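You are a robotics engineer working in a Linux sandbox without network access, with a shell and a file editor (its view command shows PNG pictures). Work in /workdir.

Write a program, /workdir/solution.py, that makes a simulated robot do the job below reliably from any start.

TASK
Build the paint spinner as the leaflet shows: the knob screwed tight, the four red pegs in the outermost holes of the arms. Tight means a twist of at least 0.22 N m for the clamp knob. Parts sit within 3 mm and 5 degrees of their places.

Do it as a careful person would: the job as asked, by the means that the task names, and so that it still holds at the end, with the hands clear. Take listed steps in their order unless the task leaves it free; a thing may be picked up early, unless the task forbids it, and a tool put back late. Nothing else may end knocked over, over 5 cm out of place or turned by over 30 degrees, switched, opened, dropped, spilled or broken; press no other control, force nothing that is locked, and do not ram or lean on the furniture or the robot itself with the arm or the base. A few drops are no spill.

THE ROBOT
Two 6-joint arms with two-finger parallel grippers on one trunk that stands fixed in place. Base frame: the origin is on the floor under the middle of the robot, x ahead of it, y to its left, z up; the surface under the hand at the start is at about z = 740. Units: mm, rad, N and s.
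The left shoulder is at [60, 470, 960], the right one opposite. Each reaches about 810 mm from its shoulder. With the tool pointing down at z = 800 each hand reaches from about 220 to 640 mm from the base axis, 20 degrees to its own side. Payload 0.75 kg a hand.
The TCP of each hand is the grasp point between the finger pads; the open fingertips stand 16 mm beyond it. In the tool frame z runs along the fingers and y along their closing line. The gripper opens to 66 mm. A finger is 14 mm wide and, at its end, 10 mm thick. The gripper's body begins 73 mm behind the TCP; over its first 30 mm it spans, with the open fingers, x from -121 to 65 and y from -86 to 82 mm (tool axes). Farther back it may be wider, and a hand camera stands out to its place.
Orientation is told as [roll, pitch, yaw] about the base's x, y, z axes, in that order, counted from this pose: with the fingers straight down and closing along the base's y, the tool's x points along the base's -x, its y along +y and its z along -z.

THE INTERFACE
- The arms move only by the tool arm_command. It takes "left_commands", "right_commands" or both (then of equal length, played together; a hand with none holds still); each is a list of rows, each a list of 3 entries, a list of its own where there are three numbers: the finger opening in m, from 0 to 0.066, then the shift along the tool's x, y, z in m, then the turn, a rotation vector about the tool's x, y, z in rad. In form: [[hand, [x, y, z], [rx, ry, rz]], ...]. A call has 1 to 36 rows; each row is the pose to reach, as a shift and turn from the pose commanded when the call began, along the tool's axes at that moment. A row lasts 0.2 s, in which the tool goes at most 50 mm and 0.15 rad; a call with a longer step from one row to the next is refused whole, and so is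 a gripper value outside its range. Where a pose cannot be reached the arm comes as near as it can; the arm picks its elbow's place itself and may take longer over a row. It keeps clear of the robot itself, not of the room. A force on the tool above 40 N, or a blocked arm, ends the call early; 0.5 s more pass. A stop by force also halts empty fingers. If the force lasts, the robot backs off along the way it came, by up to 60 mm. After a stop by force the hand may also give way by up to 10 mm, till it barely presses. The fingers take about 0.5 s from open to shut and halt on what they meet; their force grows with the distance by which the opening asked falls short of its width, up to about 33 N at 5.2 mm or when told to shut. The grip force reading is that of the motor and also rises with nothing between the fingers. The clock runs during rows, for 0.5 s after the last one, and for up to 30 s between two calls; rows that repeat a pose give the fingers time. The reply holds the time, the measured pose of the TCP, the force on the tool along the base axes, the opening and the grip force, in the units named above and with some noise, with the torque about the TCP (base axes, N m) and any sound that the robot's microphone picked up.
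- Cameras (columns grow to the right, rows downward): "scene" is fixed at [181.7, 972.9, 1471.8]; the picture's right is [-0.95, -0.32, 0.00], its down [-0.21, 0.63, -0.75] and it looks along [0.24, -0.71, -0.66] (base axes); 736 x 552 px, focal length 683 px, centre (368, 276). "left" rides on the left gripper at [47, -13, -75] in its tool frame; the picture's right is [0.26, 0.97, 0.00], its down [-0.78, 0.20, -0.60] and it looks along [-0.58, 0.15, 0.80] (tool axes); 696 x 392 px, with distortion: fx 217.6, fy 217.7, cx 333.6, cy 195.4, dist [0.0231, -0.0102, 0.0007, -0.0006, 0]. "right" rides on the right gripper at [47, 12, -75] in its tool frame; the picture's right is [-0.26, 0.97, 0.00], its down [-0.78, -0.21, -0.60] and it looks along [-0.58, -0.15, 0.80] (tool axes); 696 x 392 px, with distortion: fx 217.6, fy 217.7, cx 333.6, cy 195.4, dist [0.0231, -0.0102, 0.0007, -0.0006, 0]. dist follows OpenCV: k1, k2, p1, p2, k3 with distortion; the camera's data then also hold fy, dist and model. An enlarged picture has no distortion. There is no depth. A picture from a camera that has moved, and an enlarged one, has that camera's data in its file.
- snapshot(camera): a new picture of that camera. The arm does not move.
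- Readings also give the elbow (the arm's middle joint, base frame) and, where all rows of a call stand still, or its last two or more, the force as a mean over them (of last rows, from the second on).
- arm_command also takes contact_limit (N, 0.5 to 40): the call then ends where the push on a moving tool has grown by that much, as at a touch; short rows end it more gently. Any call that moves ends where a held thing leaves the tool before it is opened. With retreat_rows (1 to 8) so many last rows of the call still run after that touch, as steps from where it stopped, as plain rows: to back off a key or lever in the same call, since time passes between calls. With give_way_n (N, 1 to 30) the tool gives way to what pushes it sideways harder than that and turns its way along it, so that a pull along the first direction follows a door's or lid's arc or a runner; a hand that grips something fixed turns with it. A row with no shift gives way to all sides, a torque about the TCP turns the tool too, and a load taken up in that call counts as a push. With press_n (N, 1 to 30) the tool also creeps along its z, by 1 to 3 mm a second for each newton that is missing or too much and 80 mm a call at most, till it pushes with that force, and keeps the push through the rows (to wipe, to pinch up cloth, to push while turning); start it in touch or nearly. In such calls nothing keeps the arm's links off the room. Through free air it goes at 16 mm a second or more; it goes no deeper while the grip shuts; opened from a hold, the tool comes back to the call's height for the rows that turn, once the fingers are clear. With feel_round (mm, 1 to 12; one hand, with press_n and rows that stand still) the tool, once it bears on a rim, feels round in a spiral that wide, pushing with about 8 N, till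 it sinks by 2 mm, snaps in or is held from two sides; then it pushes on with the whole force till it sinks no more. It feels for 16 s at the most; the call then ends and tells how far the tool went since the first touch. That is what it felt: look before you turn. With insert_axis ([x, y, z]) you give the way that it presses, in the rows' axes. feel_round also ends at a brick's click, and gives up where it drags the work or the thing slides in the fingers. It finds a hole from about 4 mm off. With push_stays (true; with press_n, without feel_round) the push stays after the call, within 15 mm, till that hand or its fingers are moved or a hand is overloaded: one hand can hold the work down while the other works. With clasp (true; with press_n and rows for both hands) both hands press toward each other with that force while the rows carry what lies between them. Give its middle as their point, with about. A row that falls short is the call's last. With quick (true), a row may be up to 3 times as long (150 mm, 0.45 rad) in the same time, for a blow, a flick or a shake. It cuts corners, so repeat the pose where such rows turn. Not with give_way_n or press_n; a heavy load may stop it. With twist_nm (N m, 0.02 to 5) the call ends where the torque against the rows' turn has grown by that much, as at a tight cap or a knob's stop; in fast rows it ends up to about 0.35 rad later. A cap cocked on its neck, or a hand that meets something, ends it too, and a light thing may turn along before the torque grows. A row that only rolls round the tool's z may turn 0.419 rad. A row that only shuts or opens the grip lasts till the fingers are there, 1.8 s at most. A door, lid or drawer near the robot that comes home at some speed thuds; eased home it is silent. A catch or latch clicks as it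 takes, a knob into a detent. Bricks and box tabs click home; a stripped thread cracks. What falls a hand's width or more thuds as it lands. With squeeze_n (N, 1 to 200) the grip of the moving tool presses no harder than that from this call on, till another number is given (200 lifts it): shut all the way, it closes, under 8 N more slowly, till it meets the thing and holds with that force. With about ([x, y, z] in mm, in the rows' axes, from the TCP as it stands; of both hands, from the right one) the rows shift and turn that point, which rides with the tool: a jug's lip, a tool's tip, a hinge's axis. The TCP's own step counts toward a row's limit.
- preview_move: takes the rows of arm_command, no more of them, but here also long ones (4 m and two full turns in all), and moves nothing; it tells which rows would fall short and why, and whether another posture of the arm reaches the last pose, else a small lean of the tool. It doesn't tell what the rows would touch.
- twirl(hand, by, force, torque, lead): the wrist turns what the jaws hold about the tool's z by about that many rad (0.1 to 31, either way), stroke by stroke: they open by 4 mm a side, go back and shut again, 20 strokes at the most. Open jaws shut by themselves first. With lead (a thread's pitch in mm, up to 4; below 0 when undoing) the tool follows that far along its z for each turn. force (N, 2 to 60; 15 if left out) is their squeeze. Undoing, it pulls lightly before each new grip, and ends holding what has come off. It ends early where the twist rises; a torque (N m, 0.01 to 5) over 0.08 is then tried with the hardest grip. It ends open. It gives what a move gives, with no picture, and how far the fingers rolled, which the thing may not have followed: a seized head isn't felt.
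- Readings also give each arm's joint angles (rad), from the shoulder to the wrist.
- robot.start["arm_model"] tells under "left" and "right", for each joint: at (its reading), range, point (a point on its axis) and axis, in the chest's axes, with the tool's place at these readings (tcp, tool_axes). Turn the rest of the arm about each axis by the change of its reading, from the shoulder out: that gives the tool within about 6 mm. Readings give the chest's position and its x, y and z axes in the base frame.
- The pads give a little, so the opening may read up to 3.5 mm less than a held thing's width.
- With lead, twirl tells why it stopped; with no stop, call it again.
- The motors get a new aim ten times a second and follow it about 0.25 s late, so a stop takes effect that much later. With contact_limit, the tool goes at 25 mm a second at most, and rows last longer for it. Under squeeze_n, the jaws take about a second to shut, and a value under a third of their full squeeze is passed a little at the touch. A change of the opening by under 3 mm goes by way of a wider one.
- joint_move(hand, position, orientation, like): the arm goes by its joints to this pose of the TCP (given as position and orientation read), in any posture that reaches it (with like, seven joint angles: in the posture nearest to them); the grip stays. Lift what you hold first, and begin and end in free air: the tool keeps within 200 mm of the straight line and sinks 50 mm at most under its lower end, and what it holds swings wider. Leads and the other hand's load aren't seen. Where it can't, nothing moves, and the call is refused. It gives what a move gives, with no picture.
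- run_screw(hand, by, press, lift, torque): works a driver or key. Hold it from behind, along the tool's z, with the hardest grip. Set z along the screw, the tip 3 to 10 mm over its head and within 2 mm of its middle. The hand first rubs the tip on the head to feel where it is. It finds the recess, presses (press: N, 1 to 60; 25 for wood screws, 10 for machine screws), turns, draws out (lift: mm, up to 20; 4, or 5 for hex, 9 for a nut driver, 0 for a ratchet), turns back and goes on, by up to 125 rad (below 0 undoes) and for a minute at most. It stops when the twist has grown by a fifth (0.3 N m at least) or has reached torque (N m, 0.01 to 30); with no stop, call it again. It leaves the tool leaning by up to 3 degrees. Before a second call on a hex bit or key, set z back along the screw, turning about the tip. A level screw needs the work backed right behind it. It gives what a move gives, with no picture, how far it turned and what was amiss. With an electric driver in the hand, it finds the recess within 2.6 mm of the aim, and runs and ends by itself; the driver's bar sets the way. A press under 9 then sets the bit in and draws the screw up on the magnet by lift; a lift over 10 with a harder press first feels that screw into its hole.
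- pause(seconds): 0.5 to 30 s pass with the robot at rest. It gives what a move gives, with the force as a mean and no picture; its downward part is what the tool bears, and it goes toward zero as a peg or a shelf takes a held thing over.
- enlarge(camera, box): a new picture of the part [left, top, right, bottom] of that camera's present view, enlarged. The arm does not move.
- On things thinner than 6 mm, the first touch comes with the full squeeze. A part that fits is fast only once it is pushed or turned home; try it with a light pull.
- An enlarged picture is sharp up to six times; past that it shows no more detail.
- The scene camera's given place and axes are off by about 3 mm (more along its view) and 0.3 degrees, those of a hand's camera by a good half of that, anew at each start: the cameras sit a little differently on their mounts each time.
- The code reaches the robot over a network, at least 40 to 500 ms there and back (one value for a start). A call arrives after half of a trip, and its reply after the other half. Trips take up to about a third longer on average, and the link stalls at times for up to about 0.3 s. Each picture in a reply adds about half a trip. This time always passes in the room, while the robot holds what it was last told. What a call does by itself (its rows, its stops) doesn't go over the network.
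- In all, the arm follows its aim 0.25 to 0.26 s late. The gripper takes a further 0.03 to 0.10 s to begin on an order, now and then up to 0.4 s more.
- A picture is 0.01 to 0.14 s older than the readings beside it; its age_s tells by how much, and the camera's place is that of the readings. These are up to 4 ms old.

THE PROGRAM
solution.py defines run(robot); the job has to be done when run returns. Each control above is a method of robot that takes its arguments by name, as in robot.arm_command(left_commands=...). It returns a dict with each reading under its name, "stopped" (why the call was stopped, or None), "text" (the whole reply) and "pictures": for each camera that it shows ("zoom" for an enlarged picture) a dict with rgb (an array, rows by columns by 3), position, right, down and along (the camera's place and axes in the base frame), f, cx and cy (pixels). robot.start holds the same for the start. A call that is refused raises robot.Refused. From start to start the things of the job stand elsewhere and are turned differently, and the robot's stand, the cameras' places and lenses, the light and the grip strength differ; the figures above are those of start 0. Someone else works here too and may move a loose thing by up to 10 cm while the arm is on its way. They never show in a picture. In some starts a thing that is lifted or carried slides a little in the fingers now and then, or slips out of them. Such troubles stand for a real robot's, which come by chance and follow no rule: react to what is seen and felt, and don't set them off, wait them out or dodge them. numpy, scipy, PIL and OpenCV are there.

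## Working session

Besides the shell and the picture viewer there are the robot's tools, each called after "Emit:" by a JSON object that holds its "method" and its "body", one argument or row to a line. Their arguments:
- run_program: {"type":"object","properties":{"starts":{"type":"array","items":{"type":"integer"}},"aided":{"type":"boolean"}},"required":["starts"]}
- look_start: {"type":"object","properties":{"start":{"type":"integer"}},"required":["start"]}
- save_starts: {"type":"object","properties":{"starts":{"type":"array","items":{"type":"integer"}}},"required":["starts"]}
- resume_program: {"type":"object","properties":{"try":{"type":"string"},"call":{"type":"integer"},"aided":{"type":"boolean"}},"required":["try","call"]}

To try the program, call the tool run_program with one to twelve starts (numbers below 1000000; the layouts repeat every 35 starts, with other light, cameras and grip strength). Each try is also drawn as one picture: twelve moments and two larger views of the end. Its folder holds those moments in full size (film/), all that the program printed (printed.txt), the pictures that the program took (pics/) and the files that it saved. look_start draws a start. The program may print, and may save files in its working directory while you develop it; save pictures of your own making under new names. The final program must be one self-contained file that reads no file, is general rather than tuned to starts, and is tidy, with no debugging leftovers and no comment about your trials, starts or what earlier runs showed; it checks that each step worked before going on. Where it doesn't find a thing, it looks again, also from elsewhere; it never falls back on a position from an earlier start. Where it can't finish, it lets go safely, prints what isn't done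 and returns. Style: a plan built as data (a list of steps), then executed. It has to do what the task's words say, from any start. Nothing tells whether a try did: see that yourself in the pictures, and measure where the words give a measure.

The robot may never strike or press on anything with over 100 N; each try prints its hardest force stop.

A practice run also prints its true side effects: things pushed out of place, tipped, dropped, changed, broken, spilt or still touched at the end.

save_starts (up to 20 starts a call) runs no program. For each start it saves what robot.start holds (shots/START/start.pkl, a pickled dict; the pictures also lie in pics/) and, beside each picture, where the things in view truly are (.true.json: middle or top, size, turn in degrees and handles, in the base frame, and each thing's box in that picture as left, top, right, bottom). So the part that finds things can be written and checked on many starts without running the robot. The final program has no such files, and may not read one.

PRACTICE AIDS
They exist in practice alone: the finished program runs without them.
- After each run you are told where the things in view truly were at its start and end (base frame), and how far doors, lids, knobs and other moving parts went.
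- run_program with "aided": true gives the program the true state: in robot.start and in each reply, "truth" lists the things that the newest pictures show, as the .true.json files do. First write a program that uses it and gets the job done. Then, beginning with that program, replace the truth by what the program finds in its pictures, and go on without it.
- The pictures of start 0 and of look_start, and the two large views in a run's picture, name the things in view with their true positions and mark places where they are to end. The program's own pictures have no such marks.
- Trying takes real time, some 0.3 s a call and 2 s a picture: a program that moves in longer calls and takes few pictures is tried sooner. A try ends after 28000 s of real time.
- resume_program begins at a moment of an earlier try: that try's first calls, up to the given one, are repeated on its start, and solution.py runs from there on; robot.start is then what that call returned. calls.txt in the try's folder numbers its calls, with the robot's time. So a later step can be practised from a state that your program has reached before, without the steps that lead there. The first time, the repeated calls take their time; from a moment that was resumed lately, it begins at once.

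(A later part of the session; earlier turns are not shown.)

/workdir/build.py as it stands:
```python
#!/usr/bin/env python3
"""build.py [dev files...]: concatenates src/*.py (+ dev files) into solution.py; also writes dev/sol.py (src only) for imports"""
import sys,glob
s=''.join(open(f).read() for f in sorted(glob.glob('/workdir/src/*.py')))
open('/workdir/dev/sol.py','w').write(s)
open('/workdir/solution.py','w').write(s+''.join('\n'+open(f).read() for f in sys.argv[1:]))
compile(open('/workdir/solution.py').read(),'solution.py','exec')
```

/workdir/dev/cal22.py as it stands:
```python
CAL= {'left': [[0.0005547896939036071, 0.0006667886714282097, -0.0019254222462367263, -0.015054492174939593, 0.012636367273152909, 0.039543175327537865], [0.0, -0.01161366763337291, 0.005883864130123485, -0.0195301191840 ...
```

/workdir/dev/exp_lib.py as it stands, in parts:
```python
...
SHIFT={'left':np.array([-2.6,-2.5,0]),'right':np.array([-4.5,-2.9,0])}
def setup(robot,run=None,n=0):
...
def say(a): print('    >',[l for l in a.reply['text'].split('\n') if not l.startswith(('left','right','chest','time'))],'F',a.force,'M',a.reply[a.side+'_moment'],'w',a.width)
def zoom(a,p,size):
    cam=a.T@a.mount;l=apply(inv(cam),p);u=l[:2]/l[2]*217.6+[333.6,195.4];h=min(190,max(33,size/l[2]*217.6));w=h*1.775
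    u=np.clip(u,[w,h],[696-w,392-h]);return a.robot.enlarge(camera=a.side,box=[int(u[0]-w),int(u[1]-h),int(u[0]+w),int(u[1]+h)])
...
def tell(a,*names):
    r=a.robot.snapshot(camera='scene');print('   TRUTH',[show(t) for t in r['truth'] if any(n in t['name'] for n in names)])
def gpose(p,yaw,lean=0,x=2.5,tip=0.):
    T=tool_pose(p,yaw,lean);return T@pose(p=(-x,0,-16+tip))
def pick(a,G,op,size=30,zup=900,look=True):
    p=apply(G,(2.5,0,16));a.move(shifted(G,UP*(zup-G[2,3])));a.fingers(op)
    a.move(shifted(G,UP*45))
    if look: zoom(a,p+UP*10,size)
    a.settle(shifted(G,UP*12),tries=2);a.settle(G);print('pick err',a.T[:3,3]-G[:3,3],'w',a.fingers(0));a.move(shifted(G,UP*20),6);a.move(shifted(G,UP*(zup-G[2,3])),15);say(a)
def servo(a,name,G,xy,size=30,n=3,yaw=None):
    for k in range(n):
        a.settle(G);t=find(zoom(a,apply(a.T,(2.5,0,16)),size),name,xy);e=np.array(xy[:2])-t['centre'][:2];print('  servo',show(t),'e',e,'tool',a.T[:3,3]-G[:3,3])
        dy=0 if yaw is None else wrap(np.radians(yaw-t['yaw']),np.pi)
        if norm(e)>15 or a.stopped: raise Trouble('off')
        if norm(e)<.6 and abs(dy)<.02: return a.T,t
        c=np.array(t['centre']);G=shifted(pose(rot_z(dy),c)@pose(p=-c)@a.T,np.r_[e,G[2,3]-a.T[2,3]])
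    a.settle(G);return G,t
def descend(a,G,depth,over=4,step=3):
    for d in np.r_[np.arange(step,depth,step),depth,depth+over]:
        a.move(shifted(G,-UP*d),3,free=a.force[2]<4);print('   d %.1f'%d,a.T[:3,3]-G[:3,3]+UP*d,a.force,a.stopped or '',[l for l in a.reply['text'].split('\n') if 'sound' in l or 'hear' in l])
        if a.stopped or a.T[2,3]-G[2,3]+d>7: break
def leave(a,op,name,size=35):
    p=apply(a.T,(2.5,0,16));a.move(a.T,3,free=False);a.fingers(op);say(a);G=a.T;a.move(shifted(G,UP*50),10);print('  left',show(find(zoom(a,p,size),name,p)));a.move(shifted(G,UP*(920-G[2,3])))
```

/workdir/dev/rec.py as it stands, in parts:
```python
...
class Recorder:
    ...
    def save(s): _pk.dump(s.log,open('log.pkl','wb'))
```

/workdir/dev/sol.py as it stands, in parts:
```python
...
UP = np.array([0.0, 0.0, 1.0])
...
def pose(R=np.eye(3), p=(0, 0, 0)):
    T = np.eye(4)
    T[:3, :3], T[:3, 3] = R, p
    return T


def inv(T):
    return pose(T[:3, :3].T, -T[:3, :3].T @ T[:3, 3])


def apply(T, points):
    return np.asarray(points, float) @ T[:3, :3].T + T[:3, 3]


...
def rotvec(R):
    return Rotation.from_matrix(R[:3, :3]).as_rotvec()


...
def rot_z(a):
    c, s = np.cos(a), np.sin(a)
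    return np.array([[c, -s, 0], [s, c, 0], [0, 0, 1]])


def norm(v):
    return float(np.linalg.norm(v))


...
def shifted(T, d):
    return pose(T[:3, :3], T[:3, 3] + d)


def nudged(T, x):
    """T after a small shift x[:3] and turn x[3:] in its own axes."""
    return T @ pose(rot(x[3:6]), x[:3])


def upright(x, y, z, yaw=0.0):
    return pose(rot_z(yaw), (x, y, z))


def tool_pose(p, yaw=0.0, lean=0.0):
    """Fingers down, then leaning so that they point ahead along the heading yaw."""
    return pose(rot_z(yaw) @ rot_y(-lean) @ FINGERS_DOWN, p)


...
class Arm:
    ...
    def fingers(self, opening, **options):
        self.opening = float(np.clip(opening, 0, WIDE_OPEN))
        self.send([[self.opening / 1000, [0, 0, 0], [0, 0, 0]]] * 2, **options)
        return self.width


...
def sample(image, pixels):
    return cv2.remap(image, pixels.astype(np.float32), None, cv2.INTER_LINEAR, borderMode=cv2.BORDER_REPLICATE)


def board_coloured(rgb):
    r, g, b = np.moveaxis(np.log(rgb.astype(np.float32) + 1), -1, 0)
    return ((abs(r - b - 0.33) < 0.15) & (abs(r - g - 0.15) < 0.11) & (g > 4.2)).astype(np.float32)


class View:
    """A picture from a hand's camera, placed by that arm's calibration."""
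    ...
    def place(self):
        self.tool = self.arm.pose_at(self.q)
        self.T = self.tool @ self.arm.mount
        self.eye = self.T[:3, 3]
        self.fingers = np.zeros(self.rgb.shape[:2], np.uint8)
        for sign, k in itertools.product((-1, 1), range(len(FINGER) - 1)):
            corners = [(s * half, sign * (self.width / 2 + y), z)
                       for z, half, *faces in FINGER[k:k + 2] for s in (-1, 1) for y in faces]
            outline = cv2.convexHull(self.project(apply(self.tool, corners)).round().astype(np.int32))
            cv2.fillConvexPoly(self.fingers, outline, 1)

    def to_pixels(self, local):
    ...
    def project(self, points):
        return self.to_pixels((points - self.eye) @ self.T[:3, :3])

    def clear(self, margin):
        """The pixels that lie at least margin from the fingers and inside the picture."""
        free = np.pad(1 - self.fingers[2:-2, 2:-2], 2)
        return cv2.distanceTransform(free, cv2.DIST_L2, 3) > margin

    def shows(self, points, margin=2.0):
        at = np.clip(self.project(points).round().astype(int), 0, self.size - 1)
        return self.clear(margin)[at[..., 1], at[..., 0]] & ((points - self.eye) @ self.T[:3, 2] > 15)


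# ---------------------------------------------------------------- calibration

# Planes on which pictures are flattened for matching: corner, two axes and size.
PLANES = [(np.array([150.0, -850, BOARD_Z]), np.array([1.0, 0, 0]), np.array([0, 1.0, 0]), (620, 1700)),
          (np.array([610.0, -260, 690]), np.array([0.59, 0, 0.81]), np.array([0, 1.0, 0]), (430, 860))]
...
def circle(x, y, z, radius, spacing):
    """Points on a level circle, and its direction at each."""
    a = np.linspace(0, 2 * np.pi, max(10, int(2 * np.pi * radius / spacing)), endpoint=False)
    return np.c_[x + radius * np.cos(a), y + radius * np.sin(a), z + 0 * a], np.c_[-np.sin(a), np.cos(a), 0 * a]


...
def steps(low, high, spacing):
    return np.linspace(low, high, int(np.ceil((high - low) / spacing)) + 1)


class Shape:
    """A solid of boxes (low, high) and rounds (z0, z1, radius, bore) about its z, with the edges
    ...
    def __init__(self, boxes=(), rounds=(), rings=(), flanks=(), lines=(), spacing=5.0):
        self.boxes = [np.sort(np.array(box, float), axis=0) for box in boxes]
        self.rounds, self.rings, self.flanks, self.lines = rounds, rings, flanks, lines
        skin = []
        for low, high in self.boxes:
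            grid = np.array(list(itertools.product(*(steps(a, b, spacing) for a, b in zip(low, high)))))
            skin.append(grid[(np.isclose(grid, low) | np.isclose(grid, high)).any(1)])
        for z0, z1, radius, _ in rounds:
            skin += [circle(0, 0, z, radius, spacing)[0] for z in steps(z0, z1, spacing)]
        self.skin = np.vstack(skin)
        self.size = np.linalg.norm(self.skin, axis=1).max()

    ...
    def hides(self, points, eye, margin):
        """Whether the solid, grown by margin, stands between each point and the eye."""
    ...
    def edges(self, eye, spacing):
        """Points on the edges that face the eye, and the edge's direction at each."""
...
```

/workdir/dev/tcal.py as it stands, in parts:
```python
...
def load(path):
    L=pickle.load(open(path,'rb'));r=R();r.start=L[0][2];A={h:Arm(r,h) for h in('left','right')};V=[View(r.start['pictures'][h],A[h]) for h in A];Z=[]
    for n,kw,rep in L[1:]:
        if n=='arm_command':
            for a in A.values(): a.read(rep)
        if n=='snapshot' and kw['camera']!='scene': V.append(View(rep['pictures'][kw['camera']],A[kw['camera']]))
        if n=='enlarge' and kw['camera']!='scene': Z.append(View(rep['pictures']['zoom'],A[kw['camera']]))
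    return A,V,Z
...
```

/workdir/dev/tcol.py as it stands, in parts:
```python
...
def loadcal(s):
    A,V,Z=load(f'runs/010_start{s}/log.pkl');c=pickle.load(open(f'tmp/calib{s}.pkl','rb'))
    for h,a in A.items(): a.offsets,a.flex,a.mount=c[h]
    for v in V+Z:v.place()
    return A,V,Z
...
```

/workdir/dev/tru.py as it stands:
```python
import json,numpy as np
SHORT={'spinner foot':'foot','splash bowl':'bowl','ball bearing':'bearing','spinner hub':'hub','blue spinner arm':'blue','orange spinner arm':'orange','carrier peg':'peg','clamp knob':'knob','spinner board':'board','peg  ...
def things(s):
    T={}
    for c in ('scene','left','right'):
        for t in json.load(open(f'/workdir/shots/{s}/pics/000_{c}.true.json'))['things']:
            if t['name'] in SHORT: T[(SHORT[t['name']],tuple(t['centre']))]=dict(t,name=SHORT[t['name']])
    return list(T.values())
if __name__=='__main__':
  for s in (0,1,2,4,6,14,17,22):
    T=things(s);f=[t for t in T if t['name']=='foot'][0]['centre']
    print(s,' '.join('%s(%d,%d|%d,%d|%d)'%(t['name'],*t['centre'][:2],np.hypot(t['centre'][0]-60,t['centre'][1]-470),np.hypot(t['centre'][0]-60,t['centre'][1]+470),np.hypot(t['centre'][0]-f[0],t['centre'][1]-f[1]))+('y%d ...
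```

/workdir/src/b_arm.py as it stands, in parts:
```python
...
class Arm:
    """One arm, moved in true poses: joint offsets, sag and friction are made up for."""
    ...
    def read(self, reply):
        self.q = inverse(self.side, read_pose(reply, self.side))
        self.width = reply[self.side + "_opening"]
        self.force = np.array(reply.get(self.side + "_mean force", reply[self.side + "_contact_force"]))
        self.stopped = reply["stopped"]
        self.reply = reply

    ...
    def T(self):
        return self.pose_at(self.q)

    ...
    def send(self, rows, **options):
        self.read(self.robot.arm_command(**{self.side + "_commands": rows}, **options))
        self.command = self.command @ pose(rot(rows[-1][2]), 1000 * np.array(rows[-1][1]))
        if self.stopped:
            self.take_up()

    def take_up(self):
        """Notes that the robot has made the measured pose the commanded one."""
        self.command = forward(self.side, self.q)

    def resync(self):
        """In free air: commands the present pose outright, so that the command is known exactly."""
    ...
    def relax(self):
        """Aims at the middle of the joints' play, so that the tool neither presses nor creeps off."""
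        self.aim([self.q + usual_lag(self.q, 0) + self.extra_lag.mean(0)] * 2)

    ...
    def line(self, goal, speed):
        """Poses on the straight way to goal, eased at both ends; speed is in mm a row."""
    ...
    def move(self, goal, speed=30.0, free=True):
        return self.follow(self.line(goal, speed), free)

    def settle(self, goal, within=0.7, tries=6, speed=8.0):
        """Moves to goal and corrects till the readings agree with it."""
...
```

```bash
cd /workdir
cat > dev/exp_p6.py <<'E'
def run(robot):
    robot=Recorder(robot)
    try:
        A=setup(robot);L,R=A['left'],A['right'];S=SHIFT['left'];C=np.array([418,198.3,0])
        L.opening=50;L.resync();L.move(tool_pose((300,300,930),-.7,.25))
        G=gpose(S+(300,300,765),-.72,.25);pick(L,G,36,30,zup=900)
        def hub():
            r=robot.snapshot(camera='scene');return [t for t in r['truth'] if 'blue' in t['name']][0]
        for off in(2.5,1.5,.8,0):
            az=np.radians(hub()['yaw']);az=az if np.cos(az)<0 else az+np.pi;u=rot_z(az)[:,0];H=C+(92+off)*u
            G=gpose(S+H+UP*765,az+np.pi,.25);L.move(shifted(G,UP*105),15);G,t=servo(L,'peg',shifted(G,UP*88),H,30,n=3);print('off',off,'az',np.degrees(az))
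            descend(L,G,t['foot_top_z'][0]-818,2,2);zoom(L,apply(L.T,(0,0,16)),30);tell(L,'peg','blue')
            if off==2.5:
                L.move(G,3,free=False);L.settle(shifted(G,-UP*4));L.send([[0,[0,0,0],[0,0,0]]]*4,press_n=4,feel_round=3,insert_axis=list(L.command[:3,:3].T@-UP));say(L);print(L.T[:3,3]-G[:3,3],L.reply['time_s']);tell(L,'peg','blue');L.take_up();L.move(shifted(L.T,UP*30),4,free=False);L.resync()
            elif off: L.move(shifted(G,UP*5),3,free=False);say(L);tell(L,'peg','blue')
        leave(L,36,'peg');tell(L,'peg','blue')
    finally: robot.save()
E
./build.py dev/rec.py dev/cal22.py dev/exp_lib.py dev/exp_p6.py; tail -2 runs/023_start22/calls.txt; python3 - <<'E'
import re
s=open('/workdir/dev/exp_p6.py').read()
s=s.replace("A=setup(robot);","robot.start=_pk.load(open('/workdir/runs/019_start22/log.pkl','rb'))[0][2];A=setup(robot);[(a.read(robot.r.pause(seconds=.5))) for a in A.values()];")
open('/workdir/dev/exp_p6.py','w').write(s)
E
./build.py dev/rec.py dev/cal22.py dev/exp_lib.py dev/exp_p6.py
```

```text
511 910.5 s snapshot
512 911.0 s enlarge
```

Emit:
{"method": "resume_program", "body": {
  "try": "023_start22",
  "call": 512,
  "aided": true
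}}

```text
start 22: the program ran to its end; ended at 1080 s after 130 calls; force stops 0; side effects: none; picture: runs/024_start22/film.png
truly, at the start (base frame, mm): spinner foot middle [418.0, 199.0, 777.0], turned 79.0 degrees; splash bowl middle [448.0, 453.0, 788.0], turned -88.0 degrees; ball bearing middle [292.0, 62.0, 751.0], turned 134.0 degrees; spinner hub middle [291.0, -19.0, 772.0], turned -11.0 degrees; blue spinner arm middle [470.0, -222.0, 750.0], turned 164.0 degrees; orange spinner arm middle [444.0, -16.0, 752.0], turned 87.0 degrees; carrier peg middle [358.0, 89.0, 766.0], turned -129.0 degrees; carrier peg middle [565.0, 208.0, 766.0], turned 136.0 degrees; carrier peg middle [321.0, -201.0, 766.0], turned -136.0 degrees; carrier peg middle [592.0, 96.0, 766.0], turned -140.0 degrees; clamp knob middle [271.0, -100.0, 755.0], turned 126.0 degrees; peg holder middle [551.0, -44.0, 753.0], turned -90.0 degrees; spinner board middle [448.0, 247.0, 743.0], turned -90.0 degrees
truly, at the end (base frame, mm): spinner foot middle [418.0, 198.0, 777.0], turned 79.0 degrees; splash bowl middle [418.0, 198.0, 810.0], turned -84.0 degrees; spinner hub middle [418.0, 199.0, 812.0], turned -30.0 degrees; blue spinner arm middle [418.0, 199.0, 822.0], turned -30.0 degrees; orange spinner arm middle [418.0, 198.0, 822.0], turned 61.0 degrees; carrier peg middle [338.0, 244.0, 837.0], turned -118.0 degrees; carrier peg middle [321.0, -201.0, 766.0], turned -136.0 degrees; carrier peg middle [592.0, 96.0, 766.0], turned -140.0 degrees; clamp knob middle [418.0, 199.0, 837.0], turned 129.0 degrees; spinner board middle [448.0, 246.0, 743.0], turned -90.0 degrees; teal t-shirt middle [300.0, -595.0, 762.0]; peg holder middle [552.0, -44.0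, 753.0], turned -90.0 degrees; spinner leaflet middle [748.0, 202.0, 873.0], turned -89.0 degrees
  3.   0.5]  []
   d 14.0 [ 0.3  0.3 -0.4] [-2.6  2.7  1.4]  []
   d 16.0 [ 0.3 -0.9  0.5] [ 1.4 -0.9  1.7]  []
   d 18.0 [-0.1 -0.6  0.4] [-0.3 -0.6  2.8]  []
   TRUTH [('blue spinner arm', [418.0, 198.0, 822.0], -30.0, 1, [815.0, 829.0]), ('carrier peg', [338.0, 245.0, 836.0], -118.0, 0, [816.0, 856.0]), ('carrier peg', [321.0, -201.0, 766.0], -136.0, 0, [746.0, 786.0]), ('carrier peg', [592.0, 96.0, 766.0], -140.0, 0, [746.0, 786.0]), ('peg holder', [552.0, -44.0, 753.0], -90.0, 0, [746.0, 760.0])]
    > [] F [-0.3  0.  -4.1] M [-0.05, -0.13, -0.03] w 14.4
   TRUTH [('blue spinner arm', [418.0, 198.0, 822.0], -30.0, 0, [816.0, 828.0]), ('carrier peg', [338.0, 245.0, 858.0], -118.0, 0, [838.0, 878.0]), ('carrier peg', [321.0, -201.0, 766.0], -136.0, 0, [746.0, 786.0]), ('carrier peg', [592.0, 96.0, 766.0], -140.0, 0, [746.0, 786.0]), ('peg holder', [552.0, -44.0, 753.0], -90.0, 0, [746.0, 760.0])]
  servo ('carrier peg', [339.0, 244.0, 854.0], -118.0, 0, [834.0, 874.0]) e [-0.7  0.3] tool [ 0.1  0.1 -0.3]
  servo ('carrier peg', [339.0, 244.0, 854.0], -118.0, 0, [834.0, 874.0]) e [-0.7  0.3] tool [ 0.5 -0.2 -0.2]
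  servo ('carrier peg', [339.0, 245.0, 854.0], -118.0, 0, [834.0, 874.0]) e [-0.7 -0.7] tool [ 0.5 -0.  -0.1]
off 0 az 150.0
   d 2.0 [-0.7 -1.1 -0.1] [-0.7  0.7  1.5]  []
   d 4.0 [-0.1 -0.4 -0.2] [ 0.5 -1.1  2.8]  []
   d 6.0 [ 0.2 -0.1  0.5] [ 1.3 -0.3  3.5]  []
   d 8.0 [-0.4  0.3  0.7] [ 1.5 -0.3  3.1]  []
   d 10.0 [-1.5 -0.  -0.9] [-3.   3.3  1. ]  []
   d 12.0 [ 0.1 -0.1  1. ] [ 0.5 -1.6  3.7]  []
   d 14.0 [ 0.3  0.2 -1. ] [ 0.5 -0.9  3.5]  []
   d 16.0 [ 0.1  0.8 -0.2] [0.6 0.6 2.3]  []
   d 18.0 [0.2 0.4 0.5] [ 1.6 -1.5  4. ]  []
   TRUTH [('blue spinner arm', [417.0, 199.0, 822.0], -30.0, 0, [815.0, 829.0]), ('carrier peg', [338.0, 244.0, 836.0], -118.0, 1, [816.0, 857.0]), ('carrier peg', [321.0, -201.0, 766.0], -136.0, 0, [746.0, 786.0]), ('carrier peg', [592.0, 96.0, 766.0], -140.0, 0, [746.0, 786.0]), ('peg holder', [552.0, -44.0, 753.0], -90.0, 0, [746.0, 760.0])]
    > [] F [0.1 0.4 2.3] M [-0.04, 0.0, 0.02] w 35.7
  left ('carrier peg', [338.0, 244.0, 837.0], -118.0, 0, [817.0, 857.0])
   TRUTH [('blue spinner arm', [418.0, 199.0, 822.0], -30.0, 0, [816.0, 828.0]), ('carrier peg', [338.0, 244.0, 837.0], -118.0, 0, [817.0, 857.0]), ('carrier peg', [321.0, -201.0, 766.0], -136.0, 0, [746.0, 786.0]), ('carrier peg', [592.0, 96.0, 766.0], -140.0, 0, [746.0, 786.0]), ('peg holder', [552.0, -44.0, 753.0], -90.0, 0, [746.0, 760.0])]
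```

```bash
cd /workdir && sed -e "s/('[a-z ]*peg', \[[0-9.]*, [0-9.-]*, 766.0\], [0-9.-]*, 0, \[746.0, 786.0\]),\?//g; s/('peg holder[^)]*)//" runs/024_start22/printed.txt | cut -c1-250
```

```text
pick err [ 0.2  0.4 -0.1] w 14.4
    > [] F [-0.4 -1.1 -4.1] M [-0.11, -0.1, 0.0] w 14.4
  servo ('carrier peg', [338.0, 248.0, 853.0], -121.0, 0, [833.0, 873.0]) e [-0.1  0.4] tool [-0.3 -0.3 -0.6]
off 2.5 az 148.0
   d 2.0 [ 0.   0.  -0.6] [-0.1 -0.7  2.1]  []
   d 4.0 [ 0.   0.  -0.7] [ 0.4 -0.6  2.7]  []
   d 6.0 [ 0.4 -0.3  0. ] [1.3 0.8 2.8]  []
   d 8.0 [-0.2  0.1  0.3] [ 2.5 -0.5  3.1]  []
   d 10.0 [0.3 0.1 0.6] [ 1.2 -0.7  2.5]  []
   d 12.0 [ 0.4 -0.3  0.3] [ 1.5 -0.2  3.2]  []
   d 14.0 [ 0.5 -0.2  0.1] [ 2.4 -1.6  2.8]  []
   d 15.0 [ 0.5 -0.1  0.7] [ 1.7 -1.9  3.4]  []
   d 17.0 [ 0.5 -0.2  0.6] [ 2.  -0.1  3.2]  []
   TRUTH [('blue spinner arm', [417.0, 199.0, 822.0], -32.0, 2, [813.0, 831.0]), ('carrier peg', [339.0, 248.0, 837.0], -121.0, 0, [817.0, 857.0]),   ]
    > ['the left tool went since the first touch: [-2.2, 1.0, -6.0]', 'stopped in row 4 (left hand): it sank and bears again, or is held from two sides; the commanded pose is now the measured one'] F [-3.8  2.3  5. ] M [0.13, 0.09, 0.0] w 14.4
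[ -0.2  -1.  -23. ] 979.6
   TRUTH [('blue spinner arm', [416.0, 199.0, 823.0], -31.0, 5, [807.0, 839.0]), ('carrier peg', [338.0, 247.0, 830.0], -121.0, 1, [810.0, 850.0]),   ]
  servo ('carrier peg', [339.0, 246.0, 854.0], -120.0, 0, [834.0, 874.0]) e [-1.1  0.5] tool [0.1 0.3 0.4]
  servo ('carrier peg', [337.0, 247.0, 854.0], -120.0, 0, [834.0, 874.0]) e [ 0.9 -0.5] tool [-0.7 -0.   0. ]
  servo ('carrier peg', [338.0, 246.0, 853.0], -120.0, 0, [833.0, 874.0]) e [-0.1  0.5] tool [ 0.1 -0.4 -0.5]
off 1.5 az 149.0
   d 2.0 [ 0.5 -0.9 -2.3] [-0.5  0.1  2.8]  []
   d 4.0 [ 0.4 -0.1  0.1] [ 3.9 -4.1 -1.7]  []
   d 6.0 [0.2 0.5 0.6] [ 0.1 -0.4  2.5]  []
   d 8.0 [-0.7  0.8 -0.9] [-3.4  3.   0.9]  []
   d 10.0 [ 0.4 -0.8  1.4] [-2.8  2.6  1.5]  []
   d 12.0 [ 0.2 -0.2  0.6] [ 1.7 -0.7  2.3]  []
   d 14.0 [-0.2  0.5  0.6] [0.2 0.2 2.6]  []
   d 15.0 [ 0.   0.4 -0.6] [0.1 0.3 2.9]  []
   d 17.0 [ 0.2  0.1 -0.7] [ 1.5 -0.6  2.1]  []
   TRUTH [('blue spinner arm', [417.0, 199.0, 822.0], -31.0, 1, [814.0, 831.0]), ('carrier peg', [338.0, 246.0, 836.0], -120.0, 0, [816.0, 856.0]),   ]
    > [] F [ 0.5 -0.8 -5.4] M [-0.07, -0.13, 0.0] w 14.4
   TRUTH [('blue spinner arm', [418.0, 198.0, 822.0], -30.0, 0, [816.0, 828.0]), ('carrier peg', [338.0, 246.0, 859.0], -120.0, 0, [839.0, 879.0]),   ]
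  servo ('carrier peg', [339.0, 245.0, 854.0], -118.0, 0, [834.0, 874.0]) e [-1.4 -0.3] tool [0.2 0.2 0.2]
  servo ('carrier peg', [337.0, 245.0, 854.0], -118.0, 0, [834.0, 874.0]) e [ 0.6 -0.3] tool [-0.3 -0.1  0.6]
  servo ('carrier peg', [337.0, 244.0, 854.0], -118.0, 0, [834.0, 874.0]) e [0.6 0.7] tool [-0.1 -0.1 -0.1]
off 0.8 az 150.0
   d 2.0 [-0.6  0.7 -1.7] [ 0.3 -0.7  2.8]  []
   d 4.0 [-0.7  1.1 -0.7] [-0.9 -1.4  2.5]  []
   d 6.0 [-0.3  0.5 -0.6] [ 1.7 -1.   2.6]  []
   d 8.0 [0.8 0.4 0.1] [ 0.6 -0.3  3. ]  []
   d 10.0 [-0.5 -0.4 -0.2] [ 1.2 -2.2  3.2]  []
   d 12.0 [ 0.1  0.5 -0.3] [-2.6  3.   0.5]  []
   d 14.0 [ 0.3  0.3 -0.4] [-2.6  2.7  1.4]  []
   d 16.0 [ 0.3 -0.9  0.5] [ 1.4 -0.9  1.7]  []
   d 18.0 [-0.1 -0.6  0.4] [-0.3 -0.6  2.8]  []
   TRUTH [('blue spinner arm', [418.0, 198.0, 822.0], -30.0, 1, [815.0, 829.0]), ('carrier peg', [338.0, 245.0, 836.0], -118.0, 0, [816.0, 856.0]),   ]
    > [] F [-0.3  0.  -4.1] M [-0.05, -0.13, -0.03] w 14.4
   TRUTH [('blue spinner arm', [418.0, 198.0, 822.0], -30.0, 0, [816.0, 828.0]), ('carrier peg', [338.0, 245.0, 858.0], -118.0, 0, [838.0, 878.0]),   ]
  servo ('carrier peg', [339.0, 244.0, 854.0], -118.0, 0, [834.0, 874.0]) e [-0.7  0.3] tool [ 0.1  0.1 -0.3]
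  servo ('carrier peg', [339.0, 244.0, 854.0], -118.0, 0, [834.0, 874.0]) e [-0.7  0.3] tool [ 0.5 -0.2 -0.2]
  servo ('carrier peg', [339.0, 245.0, 854.0], -118.0, 0, [834.0, 874.0]) e [-0.7 -0.7] tool [ 0.5 -0.  -0.1]
off 0 az 150.0
   d 2.0 [-0.7 -1.1 -0.1] [-0.7  0.7  1.5]  []
   d 4.0 [-0.1 -0.4 -0.2] [ 0.5 -1.1  2.8]  []
   d 6.0 [ 0.2 -0.1  0.5] [ 1.3 -0.3  3.5]  []
   d 8.0 [-0.4  0.3  0.7] [ 1.5 -0.3  3.1]  []
   d 10.0 [-1.5 -0.  -0.9] [-3.   3.3  1. ]  []
   d 12.0 [ 0.1 -0.1  1. ] [ 0.5 -1.6  3.7]  []
   d 14.0 [ 0.3  0.2 -1. ] [ 0.5 -0.9  3.5]  []
   d 16.0 [ 0.1  0.8 -0.2] [0.6 0.6 2.3]  []
   d 18.0 [0.2 0.4 0.5] [ 1.6 -1.5  4. ]  []
   TRUTH [('blue spinner arm', [417.0, 199.0, 822.0], -30.0, 0, [815.0, 829.0]), ('carrier peg', [338.0, 244.0, 836.0], -118.0, 1, [816.0, 857.0]),   ]
    > [] F [0.1 0.4 2.3] M [-0.04, 0.0, 0.02] w 35.7
  left ('carrier peg', [338.0, 244.0, 837.0], -118.0, 0, [817.0, 857.0])
   TRUTH [('blue spinner arm', [418.0, 199.0, 822.0], -30.0, 0, [816.0, 828.0]), ('carrier peg', [338.0, 244.0, 837.0], -118.0, 0, [817.0, 857.0]),   ]
```

```bash
cd /workdir
python3 - <<'E'
import sys;sys.path.insert(0,'dev')
from tru import *
np.set_printoptions(precision=1,suppress=True,linewidth=200)
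print([{k:v for k,v in t.items() if k in('name','size')} for t in things(22) ])
rows=[]
for s in range(24):
    T={t['name']:t for t in things(s)};b=T['board'];y=np.radians(b['yaw']+90);R=np.array([[np.cos(y),np.sin(y)],[-np.sin(y),np.cos(y)]])
    r=[*b['centre'][:2],b['yaw']]
    for n in('leaflet','holder'):
        r+=[*R@(np.array(T[n]['centre'][:2])-b['centre'][:2]),T[n]['yaw']-b['yaw']] if n in T else [np.nan]*3
    rows.append(r)
rows=np.array(rows);print(np.nanmin(rows,0),np.nanmax(rows,0),np.nanstd(rows,0),sep='\n')
E
```

```text
[{'name': 'foot', 'size': [130.0, 130.0, 62.0]}, {'name': 'bowl', 'size': [250.0, 250.0, 84.0]}, {'name': 'bearing', 'size': [32.0, 32.0, 10.0]}, {'name': 'hub', 'size': [48.0, 48.0, 53.0]}, {'name': 'blue', 'size': [210.0, 20.0, 12.0]}, {'name': 'orange', 'size': [210.0, 20.0, 12.0]}, {'name': 'peg', 'size': [16.0, 16.0, 40.0]}, {'name': 'peg', 'size': [16.0, 16.0, 40.0]}, {'name': 'peg', 'size': [16.0, 16.0, 40.0]}, {'name': 'peg', 'size': [16.0, 16.0, 40.0]}, {'name': 'knob', 'size': [34.0, 34.0, 18.0]}, {'name': 'holder', 'size': [200.0, 36.0, 14.0]}, {'name': 'board', 'size': [900.0, 360.0, 6.0]}]Traceback (most recent call last):
  File "<stdin>", line 7, in <module>
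KeyError: 'board'
```

```bash
cd /workdir && python3 - <<'E'
import sys;sys.path.insert(0,'dev')
from tru import *
np.set_printoptions(precision=1,suppress=True,linewidth=200)
rows=[]
for s in range(24):
    T={t['name']:t for t in things(s)}
    if 'board' not in T: print(s,'no board',list(T));continue
    b=T['board'];y=np.radians(b['yaw']+90);R=np.array([[np.cos(y),np.sin(y)],[-np.sin(y),np.cos(y)]])
    r=[*b['centre'][:2],b['yaw']]
    for n in('leaflet','holder'):
        r+=[*R@(np.array(T[n]['centre'][:2])-b['centre'][:2]),T[n]['yaw']-b['yaw']] if n in T else [np.nan]*3
    rows.append(r)
    if 'leaflet' in T: lf=T['leaflet']
rows=np.array(rows);print(np.nanmin(rows,0),np.nanmax(rows,0),np.nanstd(rows,0),sep='\n');print(lf)
print([(s,len(things(s))) for s in range(24)])
E
```

```text
23 no board ['foot', 'bowl', 'bearing', 'hub', 'blue', 'orange', 'peg', 'knob', 'holder']
[ 398.    46.   -91.   296.   -15.3   -1.   102.  -291.     0. ]
[ 498.   295.   -89.   306.1    3.     2.   105.1 -289.9    0. ]
[23.9 73.4  0.4  3.2  6.1  0.8  0.8  0.3  0. ]
{'name': 'leaflet', 'centre': [745.0, 195.0, 873.0], 'size': [420.0, 193.0, 265.0], 'yaw': -90.0, 'tilt': 0, 'foot_top_z': [740.0, 1005.0], 'box': [391, 205, 601, 371]}
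[(0, 14), (1, 14), (2, 13), (3, 13), (4, 14), (5, 13), (6, 13), (7, 14), (8, 13), (9, 13), (10, 13), (11, 13), (12, 13), (13, 14), (14, 13), (15, 14), (16, 13), (17, 14), (18, 14), (19, 13), (20, 13), (21, 14), (22, 13), (23, 12)]
```

```bash
cd /workdir && python3 - <<'E'
s=open('src/c_view.py').read()
s=s.replace('''        self.fingers = np.zeros(self.rgb.shape[:2], np.uint8)
''','''        free = np.pad(np.ones(self.size[::-1] - 4, np.uint8), 2)
''').replace('''            cv2.fillConvexPoly(self.fingers, outline, 1)
''','''            cv2.fillConvexPoly(free, outline, 0)
        self.room = cv2.distanceTransform(free, cv2.DIST_L2, 3)
''')
a=s.index("    def clear(self")
s=s[:a]+'''    def shows(self, points, margin=2.0):
        """Whether each point lies in the picture, at least margin pixels from its border and the fingers."""
        at = np.clip(self.project(points).round().astype(int), 0, self.size - 1)
        return (self.room[at[..., 1], at[..., 0]] > margin) & ((points - self.eye) @ self.T[:3, 2] > 15)

    def scale(self, point):
        """Pixels to the mm at this point."""
        return self.focal[0] / max((point - self.eye) @ self.T[:3, 2], 30)
'''
s=s.replace('''def board_coloured(rgb):''','''def grain(image, faint=5.0):
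    """At each pixel the direction across the edge there, doubled, as a complex number; near 0 without an edge."""
    gx, gy = (cv2.Sobel(image, cv2.CV_32F, k, 1 - k, scale=1 / 8) for k in (1, 0))
    xx, xy, yy = (gx * gx).sum(2), (gx * gy).sum(2), (gy * gy).sum(2)
    return np.dstack([xx - yy, 2 * xy]) / (xx + yy + faint ** 2)[..., None]


def board_coloured(rgb):''')
open('src/c_view.py','w').write(s)
E
cat > src/f_parts.py <<'E'


# ---------------------------------------------------------------- the parts

def square(x0, y0, x1, y1, z):
    corners = [(x0, y0, z), (x1, y0, z), (x1, y1, z), (x0, y1, z)]
    return list(zip(corners, corners[1:] + corners[:1]))


def bar_shape(length, width, height, holes, notch_up=False):
    x, y = length / 2, width / 2
    rings = [(at, 0, height / 2 if notch_up and at == 0 else height, 4.5) for at in holes]
    if notch_up:
        boxes = [((-x, -y, 0), (x, y, height / 2))] + [((s * 10.5, -y, 0), (s * x, y, height)) for s in (-1, 1)]
        top = square(-x, -y, -10.5, y, height) + square(10.5, -y, x, y, height)
    else:
        boxes, top = [((-x, -y, 0), (x, y, height))], square(-x, -y, x, y, height)
    return Shape(boxes, rings=rings, lines=top + square(-x, -y, x, y, 0))


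LUGS = [(a * 14.2, b * 14.2) for a in (-1, 1) for b in (-1, 1)]
ARM_HOLES = (-92, -58, 0, 58, 92)
SHAPES = {
    "board": Shape([((-180, -450, -6), (180, 450, 0))], lines=square(-180, -450, 180, 450, 0), spacing=100),
    "holder": bar_shape(200, 36, 14, (-75, -25, 25, 75)),
    "foot": Shape(rounds=[(0, 20, 65, 0), (20, 36, 20, 0), (36, 62, 5.8, 0)], spacing=10,
                  rings=[(0, 0, 0, 65), (0, 0, 20, 65), (0, 0, 35, 20), (0, 0, 62, 4.5)], flanks=[(36, 60, 5.8, 5.8)]),
    "bowl": Shape(rounds=[(0, 3, 125, 21), (0, 84, 125, 122), (0, 12, 25, 21)], spacing=14,
                  rings=[(0, 0, 84, 125), (0, 0, 84, 122), (0, 0, 12, 21), (0, 0, 12, 25), (0, 0, 0, 125)]),
    "bearing": Shape(rounds=[(0, 10, 16, 6.2)], rings=[(0, 0, 10, r) for r in (6.2, 9.1, 13.4, 16)] + [(0, 0, 0, 16)]),
    "hub": Shape([((x - 3.5, y - 3.5, 30), (x + 3.5, y + 3.5, 39)) for x, y in LUGS], [(0, 30, 24, 0), (30, 53, 4, 0)],
                 rings=[(0, 0, 0, 24), (0, 0, 30, 24), (0, 0, 53, 3)], flanks=[(0, 30, 24, 24), (30, 52, 4, 4)],
                 lines=[line for x, y in LUGS for line in square(x - 3.5, y - 3.5, x + 3.5, y + 3.5, 38)]),
    "blue arm": bar_shape(210, 20, 12, ARM_HOLES, notch_up=True),
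    "orange arm": bar_shape(210, 20, 12, ARM_HOLES),
    "knob": Shape(rounds=[(0, 18, 16.5, 0)], rings=[(0, 0, 0, 16.5), (0, 0, 18, 16.5)], flanks=[(0, 18, 16.5, 16.5)]),
    "peg": Shape(rounds=[(0, 11, 3.75, 0), (11, 32, 8, 0), (32, 36, 5.8, 0), (36, 40, 3.6, 0)],
                 rings=[(0, 0, 11, 8), (0, 0, 32, 8), (0, 0, 40, 3.6)],
                 flanks=[(0, 11, 3.75, 3.75), (11, 32, 8, 8), (32, 40, 8, 3.6)]),
}
E
cat > src/g_fit.py <<'E'


# ---------------------------------------------------------------- fitting a shape to pictures

def outline(view, shape, T, others, spacing=4.0):
    """The edge points of a shape that a view can show (its own axes), their pixels and their normals there."""
    scale = view.scale(T[:3, 3])
    points, along = shape.edges(apply(inv(T), view.eye), max(0.6, spacing / scale))
    places = apply(T, points)
    seen = view.shows(places, max(2.0, 0.7 * scale))
    for other, at in others:
        seen &= ~other.hides(apply(inv(at), places), apply(inv(at), view.eye), 0.5)
    pixels = view.project(places[seen])
    step = view.project(places[seen] + 0.1 * along[seen] @ T[:3, :3].T) - pixels
    return points[seen], pixels, step[:, ::-1] * (1, -1) / (np.linalg.norm(step, axis=1, keepdims=True) + 1e-9)


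def shrunk(view, factor):
    """The picture, smoothed and made smaller by a whole factor."""
    image = view.rgb[:view.size[1] // factor * factor, :view.size[0] // factor * factor].astype(np.float32)
    return cv2.GaussianBlur(cv2.resize(image, None, fx=1 / factor, fy=1 / factor, interpolation=cv2.INTER_AREA), (0, 0), 0.7)


def sweep(views, shape, T, reach, turn, others):
    """The pose, shifted level by up to reach and turned by up to turn, whose edges fit the pictures best."""
    scales = [view.scale(T[:3, 3]) for view in views]
    pitch = max(1.0, 1.3 / max(scales), reach / 22)
    shifts = np.array(list(itertools.product(steps(-reach, reach, pitch), repeat=2)))
    factors = [max(1, int(scale * pitch / 1.5)) for scale in scales]
    grains = [cv2.GaussianBlur(grain(shrunk(v, k)), (0, 0), 1.0) for v, k in zip(views, factors)]
    best = (-np.inf, T)
    for yaw in steps(-turn, turn, 1.5 * pitch / shape.radius):
        turned, score, count = T @ pose(rot_z(yaw)), np.zeros(len(shifts)), 0
        for view, factor, field in zip(views, factors, grains):
            points, pixels, normals = outline(view, shape, turned, others, 3.0 * factor)
            if len(points):
                moves = np.array([view.project(apply(turned, points) + d) - pixels for d in np.eye(3)[:2]])
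                found = sample(field, (pixels + np.tensordot(shifts, moves, 1) + 0.5) / factor - 0.5)
                score += found[..., 0] @ (normals[:, 0] ** 2 - normals[:, 1] ** 2) + found[..., 1] @ (2 * normals.prod(1))
                count += len(points)
        score = score / (count + 10) - 0.02 * (shifts ** 2).sum(1) / reach ** 2
        if score.max() > best[0]:
            best = (score.max(), shifted(turned, np.r_[shifts[score.argmax()], 0]))
    return best[1]


def edge_offsets(image, pixels, normals, window):
    """How far along each normal the likeliest edge lies, and whether there is one."""
    along = np.arange(-window - 1, window + 1.01, 0.5)
    lines = pixels[:, None] + along[None, :, None] * normals[:, None]
    profile = sum(sample(image, lines + k * normals[:, None, ::-1] * (1, -1)) for k in (-1, 0, 1)) / 3
    slope = np.linalg.norm(profile[:, 2:] - profile[:, :-2], axis=2)
    before, here, after = slope[:, :-2], slope[:, 1:-1], slope[:, 2:]
    merit = (here >= before) * (here > after) * (here > 3.5) * np.minimum(here, 25) ** 0.7
    merit = merit * np.exp(-0.5 * (along[2:-2] / (0.6 * window)) ** 2)
    pick = np.arange(len(pixels)), merit.argmax(1)
    bend = np.minimum(before[pick] - 2 * here[pick] + after[pick], -1e-6)
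    return along[2:-2][pick[1]] + 0.25 * (before[pick] - after[pick]) / bend, merit.max(1) > 0


def fit(views, shape, guess, spread, others=(), reach=0.0, turn=0.0, pivot=(0, 0, 0)):
    """Fits a shape's edges to the views; gives its pose and the share of the edges that were found.

    spread tells how far the guess may be off, along and about its axes through pivot.  Each view
    may be shifted a little as a whole, as its camera's place is not known exactly.
    """
    about = pose(p=pivot)
    T = sweep(views, shape, guess, reach, turn, others) if reach else guess
    start = guess @ pose(rot_z(rotvec(inv(guess) @ T)[2]))
    scales = [view.scale(T[:3, 3]) for view in views]
    stiffness = np.r_[1 / np.square(spread), np.repeat([1 / (0.3 * s + 0.002 * v.focal[0]) ** 2 for v, s in zip(views, scales)], 2)]
    slips, support = np.zeros((len(views), 2)), 0.0
    for window in (2.5, 1.8, 1.2, 0.8, 0.6, 0.6):
        off = inv(start @ about) @ T @ about
        H, g = np.diag(stiffness), -stiffness * np.r_[off[:3, 3], rotvec(off), slips.ravel()]
        near = []
        for k, (view, scale) in enumerate(zip(views, scales)):
            factor = max(1, int(window * scale / 4))
            points, pixels, normals = outline(view, shape, T, others)
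            if len(points) < 6:
                continue
            width = max(window * scale / factor, 1.2 + window / 2)
            miss, found = edge_offsets(shrunk(view, factor), (pixels + slips[k] + 0.5) / factor - 0.5, normals, width)
            miss = miss * factor
            J = np.zeros((len(points), len(g)))
            for j, x in enumerate(0.01 * np.eye(6)):
                J[:, j] = ((view.project(apply(nudged(T @ about, x) @ inv(about), points)) - pixels) * normals).sum(1) / 0.01
            J[:, 6 + 2 * k:8 + 2 * k] = normals
            weight = found / (1 + (miss / (0.4 * width * factor)) ** 2) / max(0.4, 0.15 * scale) ** 2 * min(1, 40 / len(points))
            H, g = H + J.T @ (weight[:, None] * J), g + J.T @ (weight * miss)
            near.append(found & (abs(miss) < max(0.8, 0.35 * scale)))
        if sum(map(len, near)) < 15:
            return guess, 0.0
        x = np.linalg.solve(H, g)
        T, slips, support = nudged(T @ about, x) @ inv(about), slips + x[6:].reshape(-1, 2), np.concatenate(near).mean()
    return T, support
E
sed -i 's/        self.size = np.linalg.norm(self.skin, axis=1).max()/        self.size = np.linalg.norm(self.skin, axis=1).max()\n        self.radius = np.linalg.norm(self.skin[:, :2], axis=1).max()/' src/e_shapes.py
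./build.py && cat > dev/tfit.py <<'E'
import sys;sys.path.insert(0,'dev')
from sol import *
import pickle,time
from cal22 import CAL
np.set_printoptions(precision=2,suppress=True,linewidth=200)
class R:pass
def views(run,idx):
    L=pickle.load(open(f'/workdir/runs/{run}/log.pkl','rb'));r=R();r.start=pickle.load(open('/workdir/runs/011_start22/log.pkl','rb'))[0][2];A={h:Arm(r,h) for h in('left','right')};V={}
    for h,a in A.items(): a.offsets,a.flex,a.mount,_=[np.array(x) for x in CAL[h]]
    for i,(n,kw,rep) in enumerate(L):
        if 'left_position' in rep:
            for a in A.values(): a.read(rep)
        if i in idx: V[i]=View(list(rep['pictures'].values())[0],A[kw['camera']]);V[i].truth=rep['truth']
    return V
def truth(v,name):
    p=apply(v.tool,(0,0,16));t=min([t for t in v.truth if name in t['name'] and 'holder' not in t['name']],key=lambda t:norm(np.array(t['centre'])-p))
    S={'left':np.array([-2.6,-2.5,0]),'right':np.array([-4.5,-2.9,0])}[v.arm.side]
    return shifted(upright(*t['centre'][:2],t['foot_top_z'][0],np.radians(t['yaw'])),S)
def draw(v,items,size=(696,392),box=None):
    im=v.rgb[...,::-1].copy()
    for sh,T,others in items:
        for u in outline(v,sh,T,others,6)[1]: cv2.circle(im,(int(round(u[0]*8)),int(round(u[1]*8))),8,(0,255,0),-1,cv2.LINE_AA,3)
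    if box: im=im[box[1]:box[3],box[0]:box[2]]
    return cv2.resize(im,size,interpolation=cv2.INTER_AREA) if size else im
def sheet(ims,n=3):
    while len(ims)%n: ims.append(ims[0]*0)
    cv2.imwrite('/workdir/tmp/a.png',np.vstack([np.hstack(ims[i:i+n]) for i in range(0,len(ims),n)]))
CASES=[(5,'peg'),(22,'peg'),(39,'foot'),(76,'bearing'),(126,'hub'),(143,'hub'),(163,'hub'),(212,'blue arm'),(229,'blue arm'),(286,'knob'),(366,'knob'),(71,'bowl')]
if __name__=='__main__':
    V=views('019_start22',[c[0] for c in CASES]);ims=[]
    for i,n in CASES:
        v=V[i];T0=truth(v,n.split()[0]);t=time.time();T,s=fit([v],SHAPES[n],shifted(T0,(3,-4,0)),(6,6,3,.05,.05,.2),reach=10,turn=.8 if n=='hub' else .1 if 'arm' in n else 0)
        D=inv(T0)@T;print(i,n,'sup %.2f'%s,T[:3,3]-T0[:3,3],np.degrees(rotvec(D)),'%.2fs'%(time.time()-t))
        c=int(np.clip(v.project(apply(T,(0,0,15)))[0],196,500));ims.append(draw(v,[(SHAPES[n],T,())],None,(c-196,0,c+196,392)))
    sheet(ims,4)
E
python3 dev/tfit.py
```

```text
5 peg sup 0.88 [ 1.02  0.39 -1.89] [ 0.05 -0.05 -0.09] 0.10s
22 peg sup 0.87 [ 2.87  1.35 -1.46] [-1.    0.6   0.32] 0.09s
39 foot sup 0.95 [ 0.26  1.03 -0.35] [-0.02 -0.07 -0.81] 0.12s
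76 bearing sup 1.00 [-0.56  2.32 -2.4 ] [-0.27 -1.44  0.25] 0.10s
126 hub sup 0.83 [-1.33 -0.39 -2.41] [ 0.19  0.07 -0.84] 0.34s
143 hub sup 0.87 [0.36 0.69 0.84] [ 1.08 -0.03  1.71] 0.32s
163 hub sup 0.89 [ 0.18  0.48 -0.86] [ 0.11  0.42 -0.97] 0.38s
212 blue arm sup 0.96 [-0.76  0.17 -0.29] [ 1.31 -0.22  0.19] 0.35s
229 blue arm sup 0.87 [0.12 1.95 0.8 ] [ 3.24 -0.14 -0.66] 0.20s
286 knob sup 0.86 [-0.63  2.38  0.37] [-0.55 -1.65 -0.18] 0.10s
366 knob sup 0.82 [ 1.17 -0.22 -2.19] [ 1.09  1.82 -1.12] 0.09s
71 bowl sup 0.82 [ 0.57 -0.72 -0.05] [-0.06 -0.1   0.41] 0.16s
```

View /workdir/tmp/a.png

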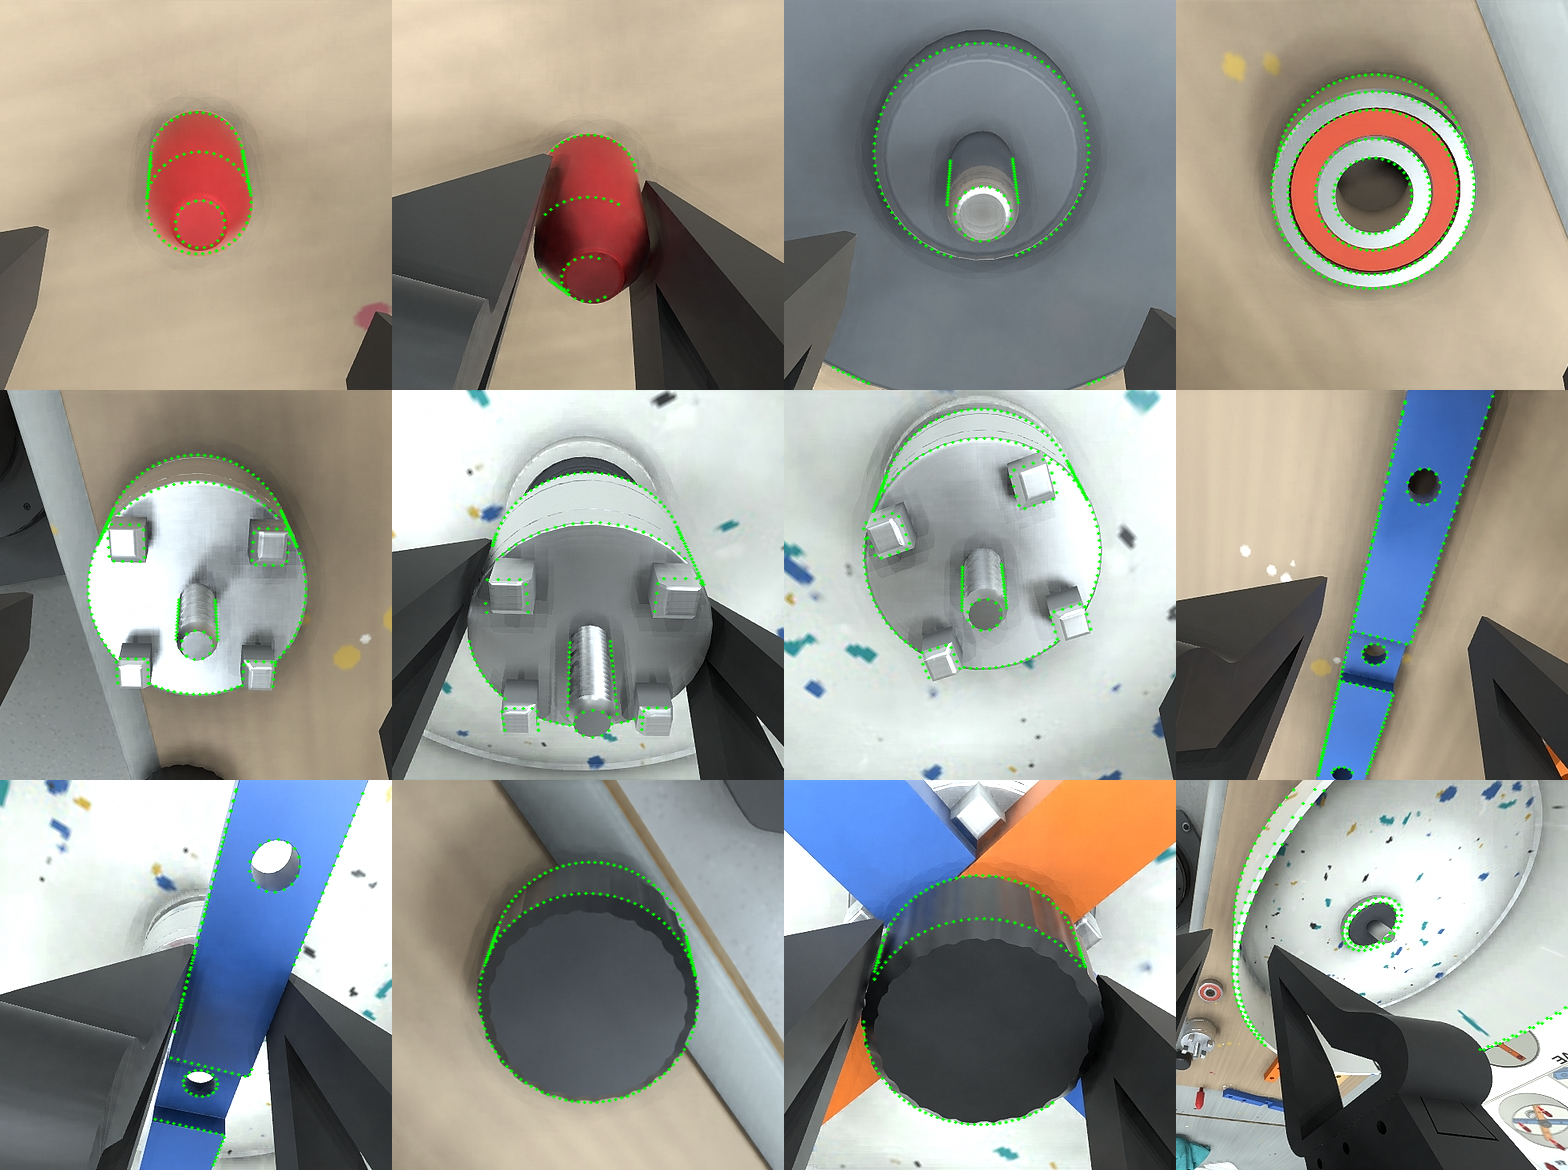

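```bash
cd /workdir && cat > dev/fing.py <<'E'
import sys;sys.path.insert(0,'dev')
from tcol import *
from tfit import sheet
# rectify the finger pads (tool plane y=+-w/2) from the wide pictures
ims=[]
for s in(0,22):
  A,V,Z=loadcal(s)
  for h in A:
    vs=[v for v in V if v.arm.side==h];v=vs[1];img=np.median([u.rgb for u in vs],0).astype(np.float32);img=(255*(np.clip(img/160,0,1))**.6).astype(np.uint8)
    for sg in(-1,1):
        X,Zz=np.meshgrid(np.arange(-32,32,1/3),np.arange(24,-60,-1/3));P=np.dstack([X,0*X+sg*(33+np.interp(-Zz,[-17,38,73],[0,2.3,6])),Zz])
        u=v.to_pixels(apply(inv(A[h].mount),P));im=cv2.remap(img,u.astype(np.float32),None,cv2.INTER_CUBIC)[...,::-1].copy()
        for x in range(-30,31,10): cv2.line(im,((x+32)*3,0),((x+32)*3,252),(0,255,0) if x==0 else (0,130,0))
        for z in range(16,-60,-10): cv2.line(im,(0,(24-z)*3),(192,(24-z)*3),(0,130,0))
        ims.append(cv2.resize(im,None,fx=2,fy=2))
sheet(ims[:4],4)
E
python3 dev/fing.py
```

```text
(no output)
```

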